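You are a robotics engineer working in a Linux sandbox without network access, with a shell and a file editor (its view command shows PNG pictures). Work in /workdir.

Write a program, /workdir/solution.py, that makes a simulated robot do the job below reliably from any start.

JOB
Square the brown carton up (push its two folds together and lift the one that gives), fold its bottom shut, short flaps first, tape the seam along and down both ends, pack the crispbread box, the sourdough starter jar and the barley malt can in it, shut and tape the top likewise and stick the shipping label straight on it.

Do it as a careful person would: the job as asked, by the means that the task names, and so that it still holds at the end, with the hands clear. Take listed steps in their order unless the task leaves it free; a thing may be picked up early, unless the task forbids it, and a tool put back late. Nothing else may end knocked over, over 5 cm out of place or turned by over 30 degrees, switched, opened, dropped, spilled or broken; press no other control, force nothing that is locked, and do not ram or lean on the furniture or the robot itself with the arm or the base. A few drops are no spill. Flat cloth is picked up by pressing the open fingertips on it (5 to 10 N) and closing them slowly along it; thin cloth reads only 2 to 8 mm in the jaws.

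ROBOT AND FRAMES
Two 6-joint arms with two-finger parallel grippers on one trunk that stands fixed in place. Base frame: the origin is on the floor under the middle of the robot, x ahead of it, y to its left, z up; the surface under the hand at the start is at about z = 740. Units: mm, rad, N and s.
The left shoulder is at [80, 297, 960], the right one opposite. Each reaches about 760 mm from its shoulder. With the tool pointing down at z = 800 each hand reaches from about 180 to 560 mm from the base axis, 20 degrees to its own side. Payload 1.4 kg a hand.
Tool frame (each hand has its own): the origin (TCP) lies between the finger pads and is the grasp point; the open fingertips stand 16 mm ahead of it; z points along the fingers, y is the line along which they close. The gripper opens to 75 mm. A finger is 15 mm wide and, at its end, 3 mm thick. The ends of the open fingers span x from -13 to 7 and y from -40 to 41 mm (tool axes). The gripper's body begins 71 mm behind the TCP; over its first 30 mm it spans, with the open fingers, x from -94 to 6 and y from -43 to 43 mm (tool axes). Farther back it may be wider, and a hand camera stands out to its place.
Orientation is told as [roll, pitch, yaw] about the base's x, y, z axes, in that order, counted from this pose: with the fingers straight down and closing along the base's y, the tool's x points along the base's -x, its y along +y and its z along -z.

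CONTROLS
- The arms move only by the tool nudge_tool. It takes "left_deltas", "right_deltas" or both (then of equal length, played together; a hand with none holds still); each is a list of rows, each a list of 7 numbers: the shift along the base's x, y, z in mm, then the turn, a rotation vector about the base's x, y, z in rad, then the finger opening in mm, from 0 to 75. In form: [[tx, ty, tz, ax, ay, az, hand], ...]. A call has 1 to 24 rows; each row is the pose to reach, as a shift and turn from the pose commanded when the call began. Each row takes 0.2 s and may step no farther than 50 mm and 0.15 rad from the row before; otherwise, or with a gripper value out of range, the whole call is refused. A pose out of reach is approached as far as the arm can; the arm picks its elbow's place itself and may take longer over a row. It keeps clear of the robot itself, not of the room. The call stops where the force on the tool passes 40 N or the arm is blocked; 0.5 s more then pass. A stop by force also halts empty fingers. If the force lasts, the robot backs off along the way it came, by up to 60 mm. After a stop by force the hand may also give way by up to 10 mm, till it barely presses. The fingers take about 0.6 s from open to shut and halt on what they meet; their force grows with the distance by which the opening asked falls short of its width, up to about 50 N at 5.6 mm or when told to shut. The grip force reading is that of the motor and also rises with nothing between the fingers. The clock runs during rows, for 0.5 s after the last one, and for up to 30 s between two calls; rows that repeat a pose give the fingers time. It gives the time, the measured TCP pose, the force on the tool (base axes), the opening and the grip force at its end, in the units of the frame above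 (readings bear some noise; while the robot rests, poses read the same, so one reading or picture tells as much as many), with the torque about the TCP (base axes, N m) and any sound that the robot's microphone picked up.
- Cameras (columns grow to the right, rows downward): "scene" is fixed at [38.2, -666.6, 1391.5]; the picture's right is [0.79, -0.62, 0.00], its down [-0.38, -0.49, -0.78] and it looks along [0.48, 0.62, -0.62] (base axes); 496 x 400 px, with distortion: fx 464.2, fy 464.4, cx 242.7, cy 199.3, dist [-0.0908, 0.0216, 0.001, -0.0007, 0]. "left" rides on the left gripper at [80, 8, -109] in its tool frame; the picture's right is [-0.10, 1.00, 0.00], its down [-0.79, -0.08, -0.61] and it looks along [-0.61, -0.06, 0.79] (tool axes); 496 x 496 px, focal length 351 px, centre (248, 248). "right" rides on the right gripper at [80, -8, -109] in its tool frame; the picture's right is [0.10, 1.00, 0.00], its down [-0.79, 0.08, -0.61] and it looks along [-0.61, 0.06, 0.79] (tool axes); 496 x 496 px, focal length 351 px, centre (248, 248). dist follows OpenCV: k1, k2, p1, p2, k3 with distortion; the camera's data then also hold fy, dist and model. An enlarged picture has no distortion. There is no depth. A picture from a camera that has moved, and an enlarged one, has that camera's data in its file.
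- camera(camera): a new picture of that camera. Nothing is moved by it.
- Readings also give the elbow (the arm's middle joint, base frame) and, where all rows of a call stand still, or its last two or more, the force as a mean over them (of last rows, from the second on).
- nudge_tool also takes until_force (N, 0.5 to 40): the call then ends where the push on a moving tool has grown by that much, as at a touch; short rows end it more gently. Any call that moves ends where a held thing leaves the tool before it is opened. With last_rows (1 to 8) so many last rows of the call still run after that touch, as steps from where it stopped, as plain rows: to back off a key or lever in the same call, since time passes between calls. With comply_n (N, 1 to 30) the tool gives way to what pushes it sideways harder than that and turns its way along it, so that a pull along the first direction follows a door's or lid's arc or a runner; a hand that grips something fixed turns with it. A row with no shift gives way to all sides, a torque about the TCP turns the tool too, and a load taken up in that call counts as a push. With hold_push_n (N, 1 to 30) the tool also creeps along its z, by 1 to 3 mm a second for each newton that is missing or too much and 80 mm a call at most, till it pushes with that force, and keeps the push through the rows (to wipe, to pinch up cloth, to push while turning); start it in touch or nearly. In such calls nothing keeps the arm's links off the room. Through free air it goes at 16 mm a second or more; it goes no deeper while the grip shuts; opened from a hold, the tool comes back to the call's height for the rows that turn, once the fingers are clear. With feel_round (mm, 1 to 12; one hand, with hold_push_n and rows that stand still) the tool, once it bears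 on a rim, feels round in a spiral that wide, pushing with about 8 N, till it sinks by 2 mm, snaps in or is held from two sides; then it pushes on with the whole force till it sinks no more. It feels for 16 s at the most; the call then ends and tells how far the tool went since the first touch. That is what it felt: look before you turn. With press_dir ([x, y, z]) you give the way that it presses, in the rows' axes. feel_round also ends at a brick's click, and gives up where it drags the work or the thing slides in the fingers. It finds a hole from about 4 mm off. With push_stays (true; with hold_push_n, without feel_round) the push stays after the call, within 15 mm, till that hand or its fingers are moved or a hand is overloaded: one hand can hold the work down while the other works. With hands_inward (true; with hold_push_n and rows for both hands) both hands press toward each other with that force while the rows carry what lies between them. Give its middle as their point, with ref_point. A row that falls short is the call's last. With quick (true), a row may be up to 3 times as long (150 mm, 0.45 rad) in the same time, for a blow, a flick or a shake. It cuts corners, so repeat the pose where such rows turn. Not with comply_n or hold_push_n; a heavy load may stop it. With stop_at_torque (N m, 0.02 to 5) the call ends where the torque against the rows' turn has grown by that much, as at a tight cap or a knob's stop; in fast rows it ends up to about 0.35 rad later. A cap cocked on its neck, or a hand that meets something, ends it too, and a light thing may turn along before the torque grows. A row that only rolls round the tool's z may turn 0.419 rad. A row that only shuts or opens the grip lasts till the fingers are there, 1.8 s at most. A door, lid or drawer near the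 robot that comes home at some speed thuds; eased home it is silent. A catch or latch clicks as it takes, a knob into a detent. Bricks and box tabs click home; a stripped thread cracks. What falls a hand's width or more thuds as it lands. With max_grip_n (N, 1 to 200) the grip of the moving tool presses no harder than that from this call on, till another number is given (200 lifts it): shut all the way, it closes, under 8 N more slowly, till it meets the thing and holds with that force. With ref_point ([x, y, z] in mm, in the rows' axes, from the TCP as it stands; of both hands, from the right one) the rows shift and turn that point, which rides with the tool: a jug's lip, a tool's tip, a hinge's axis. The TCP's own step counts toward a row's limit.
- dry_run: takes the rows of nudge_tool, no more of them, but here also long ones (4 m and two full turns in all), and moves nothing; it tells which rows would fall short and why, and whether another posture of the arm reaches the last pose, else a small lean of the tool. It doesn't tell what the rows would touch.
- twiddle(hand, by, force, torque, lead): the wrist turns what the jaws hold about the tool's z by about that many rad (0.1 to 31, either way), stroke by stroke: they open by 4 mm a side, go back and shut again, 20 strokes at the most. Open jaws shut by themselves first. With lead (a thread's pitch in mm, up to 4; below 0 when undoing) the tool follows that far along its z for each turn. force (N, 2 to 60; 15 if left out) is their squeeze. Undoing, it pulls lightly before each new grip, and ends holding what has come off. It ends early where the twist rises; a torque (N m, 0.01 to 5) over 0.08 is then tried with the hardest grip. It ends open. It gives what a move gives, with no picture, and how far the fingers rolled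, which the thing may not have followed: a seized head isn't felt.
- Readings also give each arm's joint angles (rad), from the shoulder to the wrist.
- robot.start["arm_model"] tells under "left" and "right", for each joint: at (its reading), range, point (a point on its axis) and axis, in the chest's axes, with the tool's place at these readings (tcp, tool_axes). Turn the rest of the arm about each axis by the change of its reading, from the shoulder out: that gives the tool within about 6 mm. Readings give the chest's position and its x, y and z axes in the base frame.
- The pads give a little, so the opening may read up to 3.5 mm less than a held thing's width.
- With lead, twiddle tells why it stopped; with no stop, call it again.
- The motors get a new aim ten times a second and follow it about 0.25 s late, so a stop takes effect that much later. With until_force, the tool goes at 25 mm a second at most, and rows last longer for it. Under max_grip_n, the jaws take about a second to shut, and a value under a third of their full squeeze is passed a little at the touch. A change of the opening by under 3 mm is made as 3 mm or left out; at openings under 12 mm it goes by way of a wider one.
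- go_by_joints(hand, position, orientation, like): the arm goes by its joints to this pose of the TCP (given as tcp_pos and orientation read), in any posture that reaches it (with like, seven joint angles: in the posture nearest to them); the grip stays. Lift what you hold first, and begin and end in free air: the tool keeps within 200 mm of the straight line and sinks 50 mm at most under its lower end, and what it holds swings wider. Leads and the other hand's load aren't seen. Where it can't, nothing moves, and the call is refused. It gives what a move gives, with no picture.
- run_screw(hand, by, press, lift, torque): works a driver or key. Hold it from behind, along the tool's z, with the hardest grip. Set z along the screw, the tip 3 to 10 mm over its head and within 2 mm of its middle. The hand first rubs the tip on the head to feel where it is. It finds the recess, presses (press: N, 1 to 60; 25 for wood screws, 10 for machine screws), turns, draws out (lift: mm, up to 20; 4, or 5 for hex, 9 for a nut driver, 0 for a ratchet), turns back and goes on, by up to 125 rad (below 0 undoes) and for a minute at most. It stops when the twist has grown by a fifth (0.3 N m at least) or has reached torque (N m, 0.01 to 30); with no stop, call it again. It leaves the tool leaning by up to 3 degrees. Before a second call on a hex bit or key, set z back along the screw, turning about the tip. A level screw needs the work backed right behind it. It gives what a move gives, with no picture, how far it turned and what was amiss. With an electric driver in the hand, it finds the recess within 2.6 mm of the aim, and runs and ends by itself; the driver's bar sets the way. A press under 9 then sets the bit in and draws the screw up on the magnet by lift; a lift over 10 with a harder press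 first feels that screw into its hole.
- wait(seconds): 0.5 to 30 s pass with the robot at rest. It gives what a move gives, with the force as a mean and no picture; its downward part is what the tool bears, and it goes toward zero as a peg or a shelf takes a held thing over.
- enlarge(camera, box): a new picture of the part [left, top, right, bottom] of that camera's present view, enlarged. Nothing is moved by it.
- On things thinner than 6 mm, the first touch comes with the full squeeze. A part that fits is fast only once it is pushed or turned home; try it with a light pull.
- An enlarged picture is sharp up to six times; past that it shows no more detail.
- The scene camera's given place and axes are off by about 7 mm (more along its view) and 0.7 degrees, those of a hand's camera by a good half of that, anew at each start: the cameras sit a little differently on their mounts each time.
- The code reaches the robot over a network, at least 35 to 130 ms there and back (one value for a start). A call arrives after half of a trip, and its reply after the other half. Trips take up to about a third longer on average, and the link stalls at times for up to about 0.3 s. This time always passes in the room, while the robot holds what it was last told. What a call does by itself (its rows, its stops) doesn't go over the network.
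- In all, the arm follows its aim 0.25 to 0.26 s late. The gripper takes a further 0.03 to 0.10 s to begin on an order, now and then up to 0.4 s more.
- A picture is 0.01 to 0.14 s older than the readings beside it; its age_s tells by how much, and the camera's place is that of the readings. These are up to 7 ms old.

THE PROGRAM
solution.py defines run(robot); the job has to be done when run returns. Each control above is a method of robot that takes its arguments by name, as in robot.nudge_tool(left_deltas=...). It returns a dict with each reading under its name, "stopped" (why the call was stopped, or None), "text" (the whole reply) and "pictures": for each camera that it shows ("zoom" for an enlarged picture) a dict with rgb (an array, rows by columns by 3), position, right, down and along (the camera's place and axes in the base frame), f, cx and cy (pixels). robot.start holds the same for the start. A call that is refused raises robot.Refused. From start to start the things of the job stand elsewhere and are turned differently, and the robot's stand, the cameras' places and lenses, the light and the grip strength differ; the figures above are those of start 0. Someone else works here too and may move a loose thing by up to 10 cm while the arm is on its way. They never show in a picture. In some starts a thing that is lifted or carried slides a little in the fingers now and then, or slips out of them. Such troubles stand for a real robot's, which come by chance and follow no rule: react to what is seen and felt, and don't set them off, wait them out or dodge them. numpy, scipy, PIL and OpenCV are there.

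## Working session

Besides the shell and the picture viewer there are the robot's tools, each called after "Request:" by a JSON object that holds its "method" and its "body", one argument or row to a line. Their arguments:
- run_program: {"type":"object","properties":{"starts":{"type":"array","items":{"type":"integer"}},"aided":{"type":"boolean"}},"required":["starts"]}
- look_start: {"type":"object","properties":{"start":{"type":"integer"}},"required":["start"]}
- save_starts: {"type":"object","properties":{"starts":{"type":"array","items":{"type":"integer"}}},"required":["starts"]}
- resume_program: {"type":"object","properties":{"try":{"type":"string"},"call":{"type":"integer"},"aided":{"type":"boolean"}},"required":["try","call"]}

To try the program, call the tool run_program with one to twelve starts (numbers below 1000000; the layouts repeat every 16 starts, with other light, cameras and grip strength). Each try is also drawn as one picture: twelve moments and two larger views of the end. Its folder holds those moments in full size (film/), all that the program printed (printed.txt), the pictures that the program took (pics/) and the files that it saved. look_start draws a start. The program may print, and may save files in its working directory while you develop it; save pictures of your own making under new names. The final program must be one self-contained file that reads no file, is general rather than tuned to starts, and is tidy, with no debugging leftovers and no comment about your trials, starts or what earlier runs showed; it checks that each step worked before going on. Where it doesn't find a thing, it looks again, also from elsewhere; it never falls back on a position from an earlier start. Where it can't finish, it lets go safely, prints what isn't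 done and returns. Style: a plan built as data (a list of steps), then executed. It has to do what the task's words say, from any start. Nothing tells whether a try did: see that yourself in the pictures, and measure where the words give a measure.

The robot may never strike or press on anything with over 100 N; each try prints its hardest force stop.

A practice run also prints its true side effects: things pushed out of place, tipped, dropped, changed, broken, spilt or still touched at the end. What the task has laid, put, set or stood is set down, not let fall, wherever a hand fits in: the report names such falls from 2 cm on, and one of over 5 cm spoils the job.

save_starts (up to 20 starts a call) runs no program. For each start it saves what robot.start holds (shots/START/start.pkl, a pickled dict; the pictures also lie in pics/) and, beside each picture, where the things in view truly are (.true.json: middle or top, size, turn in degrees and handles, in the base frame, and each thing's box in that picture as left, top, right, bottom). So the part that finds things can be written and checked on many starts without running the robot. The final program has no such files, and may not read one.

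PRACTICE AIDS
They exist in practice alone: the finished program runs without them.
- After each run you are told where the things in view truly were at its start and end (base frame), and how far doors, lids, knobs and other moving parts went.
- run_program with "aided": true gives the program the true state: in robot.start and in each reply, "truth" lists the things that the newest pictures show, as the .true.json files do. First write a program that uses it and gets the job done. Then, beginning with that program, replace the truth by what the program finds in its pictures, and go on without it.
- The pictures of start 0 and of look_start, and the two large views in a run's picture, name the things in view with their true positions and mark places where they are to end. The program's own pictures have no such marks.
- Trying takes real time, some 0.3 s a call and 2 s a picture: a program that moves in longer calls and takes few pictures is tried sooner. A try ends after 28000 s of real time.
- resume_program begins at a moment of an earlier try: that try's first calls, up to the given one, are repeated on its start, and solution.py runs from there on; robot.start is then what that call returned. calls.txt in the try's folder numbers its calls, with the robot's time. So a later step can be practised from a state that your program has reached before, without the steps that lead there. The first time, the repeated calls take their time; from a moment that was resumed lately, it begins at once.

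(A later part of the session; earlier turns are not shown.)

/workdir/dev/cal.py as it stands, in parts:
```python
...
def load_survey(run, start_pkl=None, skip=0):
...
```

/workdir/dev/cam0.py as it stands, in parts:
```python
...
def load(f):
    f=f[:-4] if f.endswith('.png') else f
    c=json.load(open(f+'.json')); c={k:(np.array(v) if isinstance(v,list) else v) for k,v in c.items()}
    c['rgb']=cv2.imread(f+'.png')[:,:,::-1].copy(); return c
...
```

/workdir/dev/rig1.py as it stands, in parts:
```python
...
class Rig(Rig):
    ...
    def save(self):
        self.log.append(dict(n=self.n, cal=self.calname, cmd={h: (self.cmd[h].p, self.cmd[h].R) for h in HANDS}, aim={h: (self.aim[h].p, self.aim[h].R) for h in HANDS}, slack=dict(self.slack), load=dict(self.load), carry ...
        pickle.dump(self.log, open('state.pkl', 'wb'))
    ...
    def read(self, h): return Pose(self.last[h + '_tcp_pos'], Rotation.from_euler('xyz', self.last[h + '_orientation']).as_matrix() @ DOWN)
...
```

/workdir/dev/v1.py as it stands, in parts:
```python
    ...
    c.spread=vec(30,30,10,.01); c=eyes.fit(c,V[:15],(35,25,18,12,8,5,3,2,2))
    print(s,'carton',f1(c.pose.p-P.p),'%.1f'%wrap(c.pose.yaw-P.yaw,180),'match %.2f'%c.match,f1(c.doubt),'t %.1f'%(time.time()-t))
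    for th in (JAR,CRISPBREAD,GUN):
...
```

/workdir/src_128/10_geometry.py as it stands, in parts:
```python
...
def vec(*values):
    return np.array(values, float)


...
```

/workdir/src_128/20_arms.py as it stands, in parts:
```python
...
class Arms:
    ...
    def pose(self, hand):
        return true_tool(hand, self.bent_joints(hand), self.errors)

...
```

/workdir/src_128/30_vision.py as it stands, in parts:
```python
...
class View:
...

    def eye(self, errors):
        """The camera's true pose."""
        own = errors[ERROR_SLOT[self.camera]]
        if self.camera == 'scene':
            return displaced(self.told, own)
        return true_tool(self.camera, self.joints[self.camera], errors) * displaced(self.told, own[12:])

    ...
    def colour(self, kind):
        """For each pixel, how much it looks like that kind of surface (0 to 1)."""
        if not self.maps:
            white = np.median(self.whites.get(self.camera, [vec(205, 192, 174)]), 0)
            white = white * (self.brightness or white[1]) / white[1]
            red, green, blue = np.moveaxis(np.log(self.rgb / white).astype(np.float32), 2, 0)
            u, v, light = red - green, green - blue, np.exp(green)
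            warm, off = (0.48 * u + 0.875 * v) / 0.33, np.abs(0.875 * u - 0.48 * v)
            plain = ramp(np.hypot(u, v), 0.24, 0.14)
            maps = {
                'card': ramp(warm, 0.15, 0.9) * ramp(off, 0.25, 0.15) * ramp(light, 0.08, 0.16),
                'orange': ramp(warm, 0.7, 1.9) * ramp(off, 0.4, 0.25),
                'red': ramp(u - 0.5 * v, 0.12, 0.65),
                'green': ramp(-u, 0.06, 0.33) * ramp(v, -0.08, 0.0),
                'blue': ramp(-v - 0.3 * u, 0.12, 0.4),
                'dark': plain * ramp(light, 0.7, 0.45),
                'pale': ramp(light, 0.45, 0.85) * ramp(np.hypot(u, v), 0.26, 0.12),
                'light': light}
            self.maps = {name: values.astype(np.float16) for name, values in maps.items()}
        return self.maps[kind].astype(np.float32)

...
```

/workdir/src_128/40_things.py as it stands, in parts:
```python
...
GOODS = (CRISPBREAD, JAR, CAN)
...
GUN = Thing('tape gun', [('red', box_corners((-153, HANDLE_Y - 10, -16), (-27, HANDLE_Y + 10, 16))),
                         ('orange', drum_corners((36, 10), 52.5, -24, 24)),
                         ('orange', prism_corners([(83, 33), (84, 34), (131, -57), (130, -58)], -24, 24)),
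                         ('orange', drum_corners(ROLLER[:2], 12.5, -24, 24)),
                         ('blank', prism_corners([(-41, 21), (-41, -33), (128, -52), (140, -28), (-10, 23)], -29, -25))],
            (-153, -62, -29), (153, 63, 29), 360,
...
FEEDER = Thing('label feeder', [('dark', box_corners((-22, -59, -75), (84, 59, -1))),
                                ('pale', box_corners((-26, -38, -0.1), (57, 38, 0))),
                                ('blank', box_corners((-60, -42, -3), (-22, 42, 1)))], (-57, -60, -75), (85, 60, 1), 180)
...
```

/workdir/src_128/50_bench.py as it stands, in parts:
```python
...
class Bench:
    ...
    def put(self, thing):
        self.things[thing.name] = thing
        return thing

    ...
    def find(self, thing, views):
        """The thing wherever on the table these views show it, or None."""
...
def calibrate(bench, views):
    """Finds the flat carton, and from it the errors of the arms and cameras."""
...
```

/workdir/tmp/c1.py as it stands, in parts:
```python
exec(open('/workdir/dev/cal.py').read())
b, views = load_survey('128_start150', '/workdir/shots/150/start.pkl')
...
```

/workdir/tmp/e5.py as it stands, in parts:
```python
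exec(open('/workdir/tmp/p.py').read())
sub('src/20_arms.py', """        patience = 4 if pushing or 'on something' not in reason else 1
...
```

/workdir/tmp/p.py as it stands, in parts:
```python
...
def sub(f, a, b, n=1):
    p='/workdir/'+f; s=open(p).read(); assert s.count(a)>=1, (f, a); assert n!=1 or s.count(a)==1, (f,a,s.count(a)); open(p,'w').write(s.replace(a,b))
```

```bash
cd /workdir && cat > tmp/e.py <<'EOF'
exec(open('/workdir/tmp/p.py').read())
sub('src/30_vision.py', """    def eye(self, errors):
        \"\"\"The camera's true pose.\"\"\"""", """    def white(self):
        \"\"\"The table's colour in this picture. The warmer entries of the list are left out: card covers the table there.\"\"\"
        whites = np.array(self.whites.get(self.camera, [vec(205, 192, 174)]))
        warmth = np.log(whites[:, 0] / whites[:, 2])
        white = np.median(whites[warmth < np.percentile(warmth, 10) + 0.16], 0)
        return white * (self.brightness or white[1]) / white[1]

    def eye(self, errors):
        \"\"\"The camera's true pose.\"\"\"""")
sub('src/30_vision.py', """            white = np.median(self.whites.get(self.camera, [vec(205, 192, 174)]), 0)
            white = white * (self.brightness or white[1]) / white[1]
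            red, green, blue = np.moveaxis(np.log(self.rgb / white).astype(np.float32), 2, 0)""",
"""            red, green, blue = np.moveaxis(np.log(self.rgb / self.white()).astype(np.float32), 2, 0)""")
EOF
python3 tmp/e.py; cat > tmp/c2.py <<'EOF'
import sys
exec(open('/workdir/dev/cal.py').read())
for run in sys.argv[1:]:
    b, views = load_survey(run)
    c = calibrate(b, views); b.put(c); print(run, c.pose.p.round(), round(c.pose.yaw), 'match %.2f' % c.match, flush=True)
    if run.endswith('150'):
        b.edge = 345
        for t in (GUN, FEEDER, *GOODS):
            f = b.find(t, views); print('  ', t.name, f and (f.pose.p.round(), round(f.pose.yaw), round(f.match, 2))); f and b.put(f)
EOF
cat > tmp/w3.py <<'EOF'
import pickle, numpy as np
D = {**pickle.load(open('tmp/w1.pkl', 'rb')), **pickle.load(open('tmp/w2.pkl', 'rb'))}
for d, W in D.items():
    o = []
    for cam in ('left', 'right', 'zoom'):
        w = np.array([x for i, c, x in W if c == cam]); ch = []
        for n in range(min(5, len(w)), len(w) + 1):
            t = np.log(w[:n, 0] / w[:n, 2]); a = np.median(w[:n], 0); b = np.median(w[:n][t < np.percentile(t, 10) + 0.16], 0)
            ch.append(100 * (np.log(a[0] / a[2]) - np.log(b[0] / b[2])))
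        o.append('%s %.0f/%.0f' % (cam[0], np.median(ch), np.max(np.abs(ch))))
    print(d[-3:], *o, end=' | ')
EOF
python3 tmp/w3.py; echo; (python3 tmp/c2.py 128_start150 128_start153 2>&1 | grep -v "^\[" & python3 tmp/c2.py 128_start152 123_start138 123_start142 123_start167 2>&1 | grep -v "^\["; wait)
```

```text
144 l 0/3 r 0/0 z 0/0 | 147 l 0/0 r 0/2 z 0/0 | 148 l 1/8 r 0/2 z 0/0 | 149 l 0/2 r 0/3 z 0/4 | 150 l 1/3 r 20/26 z 0/0 | 152 l 0/1 r 1/3 z 0/0 | 153 l 2/11 r 0/0 z 0/0 | 155 l 0/4 r 0/1 z 0/0 | 156 l 0/1 r 0/2 z 0/0 | 158 l 0/1 r 0/0 z 0/0 | 137 l 0/5 r 0/0 z 0/0 | 138 l 3/5 r 0/3 z 0/0 | 142 l 0/5 r 0/1 z 0/0 | 145 l 0/2 r 0/1 z 0/0 | 146 l 0/2 r 0/1 z 0/0 | 151 l 0/4 r 0/1 z 0/0 | 154 l 0/6 r 0/3 z 0/0 | 157 l 0/1 r 1/2 z 0/0 | 161 l 0/4 r 0/0 z 0/0 | 167 l 3/17 r 0/2 z 0/0 | 
128_start152 [455.  34. 746.] -51 match 0.97
123_start138 [571. 172. 746.] 6 match 0.97
123_start142 [ 528. -110.  746.] -20 match 0.97
123_start167 [468. -65. 746.] -75 match 0.97
128_start150 [ 486. -128.  746.] -73 match 0.87
   tape gun (array([ 609., -492.,  769.]), 14, np.float64(0.74))
   label feeder (array([522., 294., 815.]), 0, np.float64(0.71))
   crispbread box (array([519., 137., 773.]), 13, np.float64(0.66))
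   sourdough starter jar (array([ 394., -393.,  776.]), 0, np.float64(0.72))
   barley malt can (array([ 494., -348.,  775.]), 0, np.float64(0.62))
128_start153 [494.  -1. 746.] -90 match 0.96
```

```bash
cd /workdir && grep -n "" runs/128_start158/calls.txt | sed -n 195,225p; ls runs/128_start158/pics/*.png | sed -n '88,112p' | tr '\n' ' '; sed -n '/^class Router/,/^def /p' src/20_arms.py | head -120
```

```text
195:195 366.3 s camera
196:196 366.4 s enlarge
197:197 371.5 s nudge_tool
198:198 371.6 s camera
199:199 371.7 s camera
200:200 371.9 s enlarge
201:201 378.9 s nudge_tool
202:202 379.0 s camera
203:203 379.1 s camera
204:204 379.2 s enlarge
205:205 387.2 s nudge_tool
206:206 387.3 s camera
207:207 387.4 s camera
208:208 387.6 s enlarge
209:209 393.6 s nudge_tool
210:210 395.2 s nudge_tool
211:211 396.2 s nudge_tool
212:212 397.9 s nudge_tool
213:213 401.3 s nudge_tool
214:214 401.4 s camera
215:215 401.6 s camera
216:216 401.7 s enlarge
217:217 406.9 s nudge_tool
218:218 407.0 s camera
219:219 407.1 s camera
220:220 407.2 s enlarge
221:221 413.5 s nudge_tool
222:222 413.6 s camera
223:223 413.7 s camera
224:224 413.8 s enlarge
225:225 423.6 s nudge_tool
runs/128_start158/pics/238_zoom.png runs/128_start158/pics/240_left.png runs/128_start158/pics/241_right.png runs/128_start158/pics/242_zoom.png runs/128_start158/pics/249_left.png runs/128_start158/pics/250_right.png runs/128_start158/pics/251_zoom.png runs/128_start158/pics/253_left.png runs/128_start158/pics/254_right.png runs/128_start158/pics/255_zoom.png runs/128_start158/pics/257_left.png runs/128_start158/pics/258_right.png runs/128_start158/pics/259_zoom.png runs/128_start158/pics/262_left.png runs/128_start158/pics/263_right.png runs/128_start158/pics/264_zoom.png runs/128_start158/pics/270_left.png runs/128_start158/pics/271_right.png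 runs/128_start158/pics/272_zoom.png runs/128_start158/pics/274_left.png runs/128_start158/pics/275_right.png runs/128_start158/pics/276_zoom.png runs/128_start158/pics/279_left.png runs/128_start158/pics/280_right.png runs/128_start158/pics/281_zoom.png class Router:
    """Finds ways for the hands that keep clear of the blocks, the robot's body and each other."""

    MARGIN = 22.0
    ARM_MARGIN = 18.0

    def __init__(self, arms, blocks):
        self.arms, self.blocks = arms, blocks

    def clearance(self, hand, q, other=None, gap=None):
        """Free distance (mm) at joint angles q; `other` are the other arm's."""
        on_tool = self.arms.on_tool(hand, gap)
        middles, radii = arm_balls(hand, q, on_tool)
        n = len(on_tool)
        free = [off_block(middles, radii, *b) for b in self.blocks]
        free += [off_block(middles[..., :n, :], radii[:n], *b) for b in BODY]
        free.append(off_balls(middles[..., :n, :], radii[:n], middles[..., n:n + 7, :], radii[n:n + 7]))
        if other is not None:
            others = arm_balls(OTHER[hand], other, self.arms.on_tool(OTHER[hand]))
            free.append(off_balls(middles, radii, *others) - self.ARM_MARGIN)
        return np.min(free, 0)

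    def between(self, joints):
        """Free distance (mm) between the two arms at these joint angles."""
        return off_balls(*[part for hand, q in joints.items() for part in arm_balls(hand, q, self.arms.on_tool(hand))])

    def shortfall(self, hand, line, other):
        """By how much a line comes nearer to things than the margin, or than its own ends do."""
        free = self.clearance(hand, line, other)
        tips = arm_chain(hand, line)[2]
        wanted = np.full(len(line), self.MARGIN)
        for end in (0, -1):
            wanted = np.minimum(wanted, free[end] - 2 + 0.2 * np.linalg.norm(tips - tips[end], axis=1))
        return float(np.max(wanted - free))

    def line(self, hand, start, end, other=None):
        def raised(q, height):
            pose = tool_at(hand, q)
            for shift in (height * Z, height * Z - 0.3 * height * pose.R[:, 2], -height * pose.R[:, 2]):
                if self.arms.room(hand, pose.shifted(shift)) > 0.03:
                    return joints_for(hand, pose.shifted(shift))[0]
            return np.clip(q - vec(0, height / 400, 0, 0, 0, 0), *JOINT_RANGE.T)

        firsts = [[]] + [[raised(start, height)] for height in (50, 110, 180)]
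        lasts = [[]] + [[raised(end, height)] for height in (50, 110, 180)]
        dice = np.random.default_rng(0)
        middles = [[], [joints_for(hand, HOME[hand])[0]]]
        middles += [[np.clip((start + end) / 2 - vec(0, 0.2, 0, 0, 0, 0) + dice.normal(0, 0.35, 6),
                             JOINT_RANGE[:, 0] + 0.1, JOINT_RANGE[:, 1] - 0.1)] for _ in range(25)]
        lines = sorted((joint_line([start] + a + b + c + [end]) for a in firsts for b in middles for c in lasts),
                       key=len)
        best = None
        for line in lines:
            short = self.shortfall(hand, line, other)
            if best is None or short < best[0]:
                best = short, line
            if short <= 0:
                break
        return best

    def stages(self, targets, pace):
        """Stages that bring the hands to their target poses: together if that is safe, else in turn."""
        starts = {hand: joints_for(hand, self.arms.aim(hand))[0] for hand in HANDS}
        ends = {hand: joints_for(hand, pose)[0] for hand, pose in targets.items()}
        for hand, pose in targets.items():
            if self.arms.room(hand, pose) < -0.15:
                raise Trouble(f'the {hand} hand cannot reach {pose.p.round()}')
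        plans = []
        if len(targets) == 2:
            lines = {hand: self.line(hand, starts[hand], ends[hand])[1] for hand in HANDS}
            shares = np.linspace(0, 1, max(len(line) for line in lines.values()))
            lines = {hand: np.column_stack([np.interp(shares, np.linspace(0, 1, len(line)), q) for q in line.T])
                     for hand, line in lines.items()}
            plans.append((max(self.shortfall(hand, lines[hand], lines[OTHER[hand]]) for hand in HANDS),
                          [{hand: lines[hand][i] for hand in HANDS} for i in range(1, len(shares))]))
        for order in itertools.permutations(targets):
            if not plans or min(short for short, _ in plans) > 0:
                now, worst, plan = dict(starts), -math.inf, []
                for hand in order:
                    if plan:
                        worst = max(worst, min(self.between(starts), self.between(ends), 40.0) - self.between(now))
                    short, line = self.line(hand, starts[hand], ends[hand], now[OTHER[hand]])
                    now[hand], worst, plan = ends[hand], max(worst, short), plan + [{hand: q} for q in line[1:]]
                plans.append((worst, plan))
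        short, plan = min(plans, key=lambda p: p[0])
        if short > self.MARGIN:
            raise Trouble('there is no free way for the hands')
        return [{hand: Way(tool_at(hand, q), pace=pace) for hand, q in step.items()} for step in plan]
```

```bash
cd /workdir && sed -n 176,196p runs/128_start158/calls.txt | tr '\n' ';'; cat > tmp/m.py <<'EOF'
import glob, os, sys, numpy as np
from PIL import Image
d, last, n = sys.argv[1], int(sys.argv[2]), int(sys.argv[3])
calls = [int(l.split()[0]) for l in open(d + '/calls.txt') if l.split()[-1] in ('camera', 'enlarge')]
fs = [p for p in sorted(glob.glob(d + '/pics/*.png'), key=lambda p: int(os.path.basename(p).split('_')[0])) if not os.path.basename(p).startswith('000')]
got = [(c, f) for c, f in zip(calls, fs) if c <= last][-n:]
print([(c, os.path.basename(f)) for c, f in got])
ims = [np.array(Image.open(f).convert('RGB').resize((380, 380))) for _, f in got]; ims += [0 * ims[0]] * (-len(ims) % 4)
Image.fromarray(np.vstack([np.hstack(ims[i:i + 4]) for i in range(0, len(ims), 4)])).save('/workdir/tmp/a.png')
EOF
rm -f tmp/a.png; python3 tmp/m.py runs/128_start158 200 12
```

```text
176 335.4 s enlarge;177 337.4 s nudge_tool;178 338.4 s nudge_tool;179 340.0 s nudge_tool;180 341.1 s nudge_tool;181 342.5 s nudge_tool;182 342.6 s camera;183 342.7 s enlarge;184 348.5 s nudge_tool;185 350.6 s nudge_tool;186 351.7 s nudge_tool;187 353.4 s nudge_tool;188 354.4 s nudge_tool;189 356.5 s nudge_tool;190 357.4 s go_by_joints;191 358.2 s go_by_joints;192 364.0 s nudge_tool;193 366.1 s nudge_tool;194 366.2 s camera;195 366.3 s camera;196 366.4 s enlarge;[(170, '201_right.png'), (171, '202_zoom.png'), (175, '207_right.png'), (176, '208_zoom.png'), (182, '214_right.png'), (183, '215_zoom.png'), (194, '227_left.png'), (195, '228_right.png'),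 (196, '229_zoom.png'), (198, '232_left.png'), (199, '233_right.png'), (200, '234_zoom.png')]
```

View /workdir/tmp/a.png

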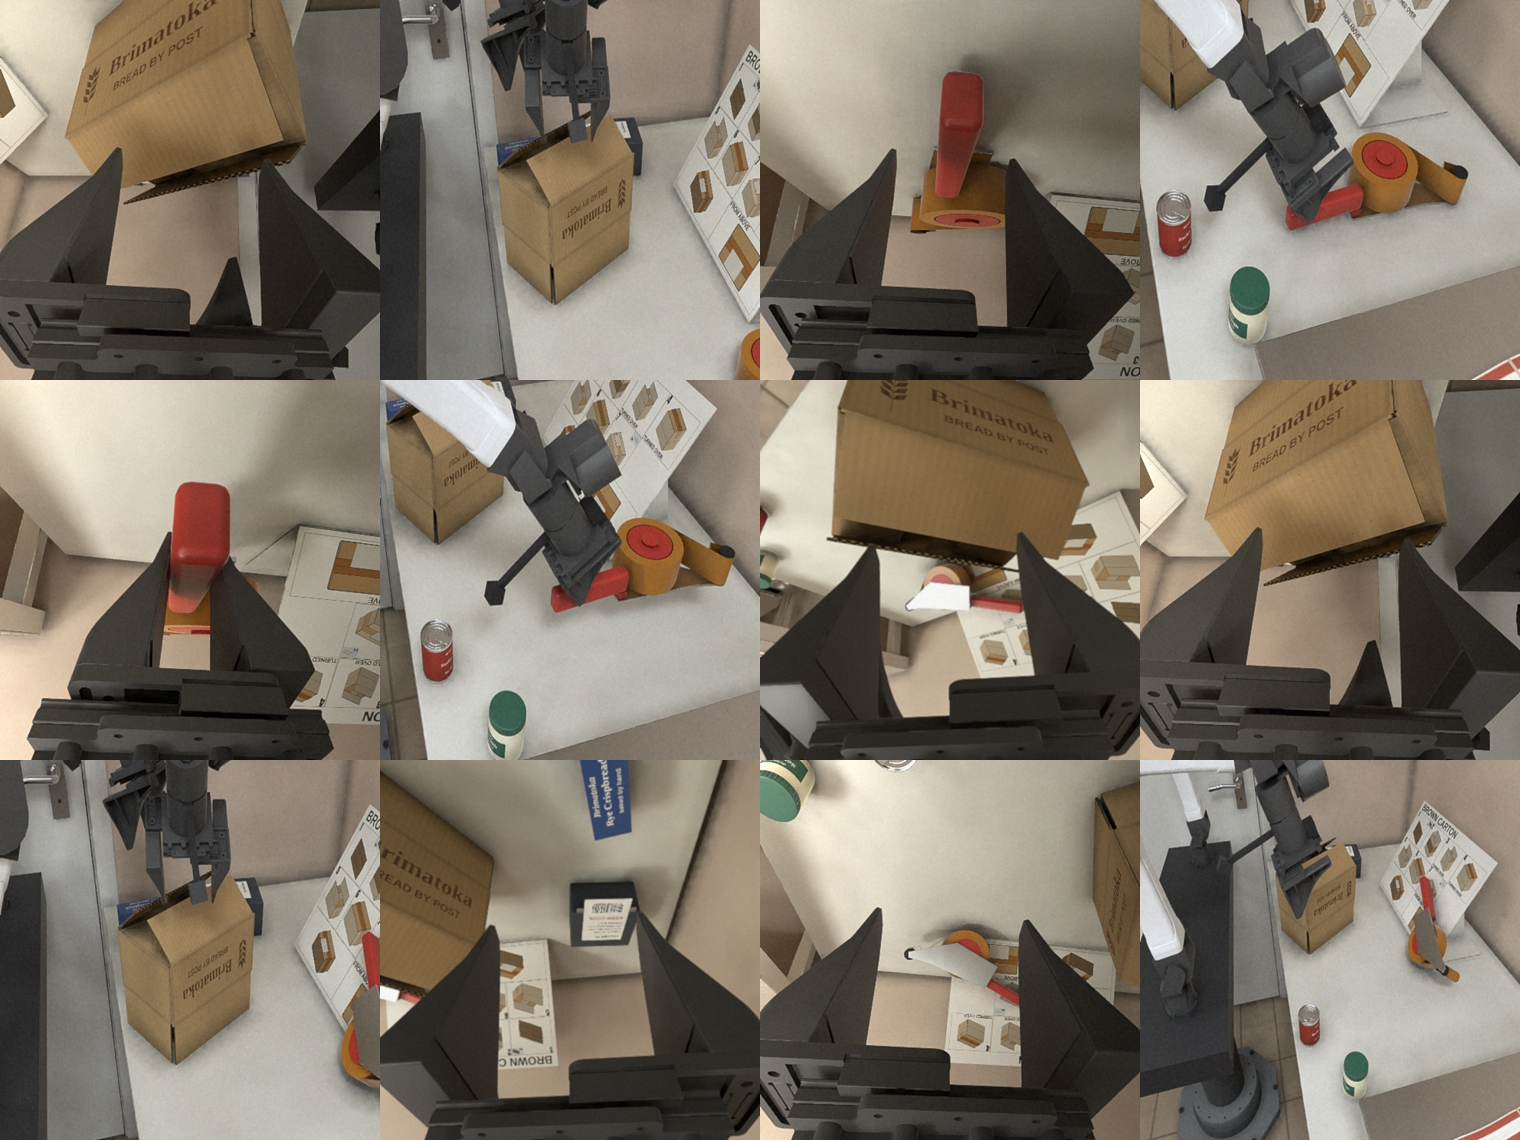

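```bash
cd /workdir && dev/build final && cp solution.py solution_129.py && rm -rf src_129 && cp -r src src_129 && diff solution_128.py solution.py
```

```text
2600 lines
743a744,750
>     def white(self):
>         """The table's colour in this picture. The warmer entries of the list are left out: card covers the table there."""
>         whites = np.array(self.whites.get(self.camera, [vec(205, 192, 174)]))
>         warmth = np.log(whites[:, 0] / whites[:, 2])
>         white = np.median(whites[warmth < np.percentile(warmth, 10) + 0.16], 0)
>         return white * (self.brightness or white[1]) / white[1]
> 
771,773c778
<             white = np.median(self.whites.get(self.camera, [vec(205, 192, 174)]), 0)
<             white = white * (self.brightness or white[1]) / white[1]
<             red, green, blue = np.moveaxis(np.log(self.rgb / white).astype(np.float32), 2, 0)
---
>             red, green, blue = np.moveaxis(np.log(self.rgb / self.white()).astype(np.float32), 2, 0)
```

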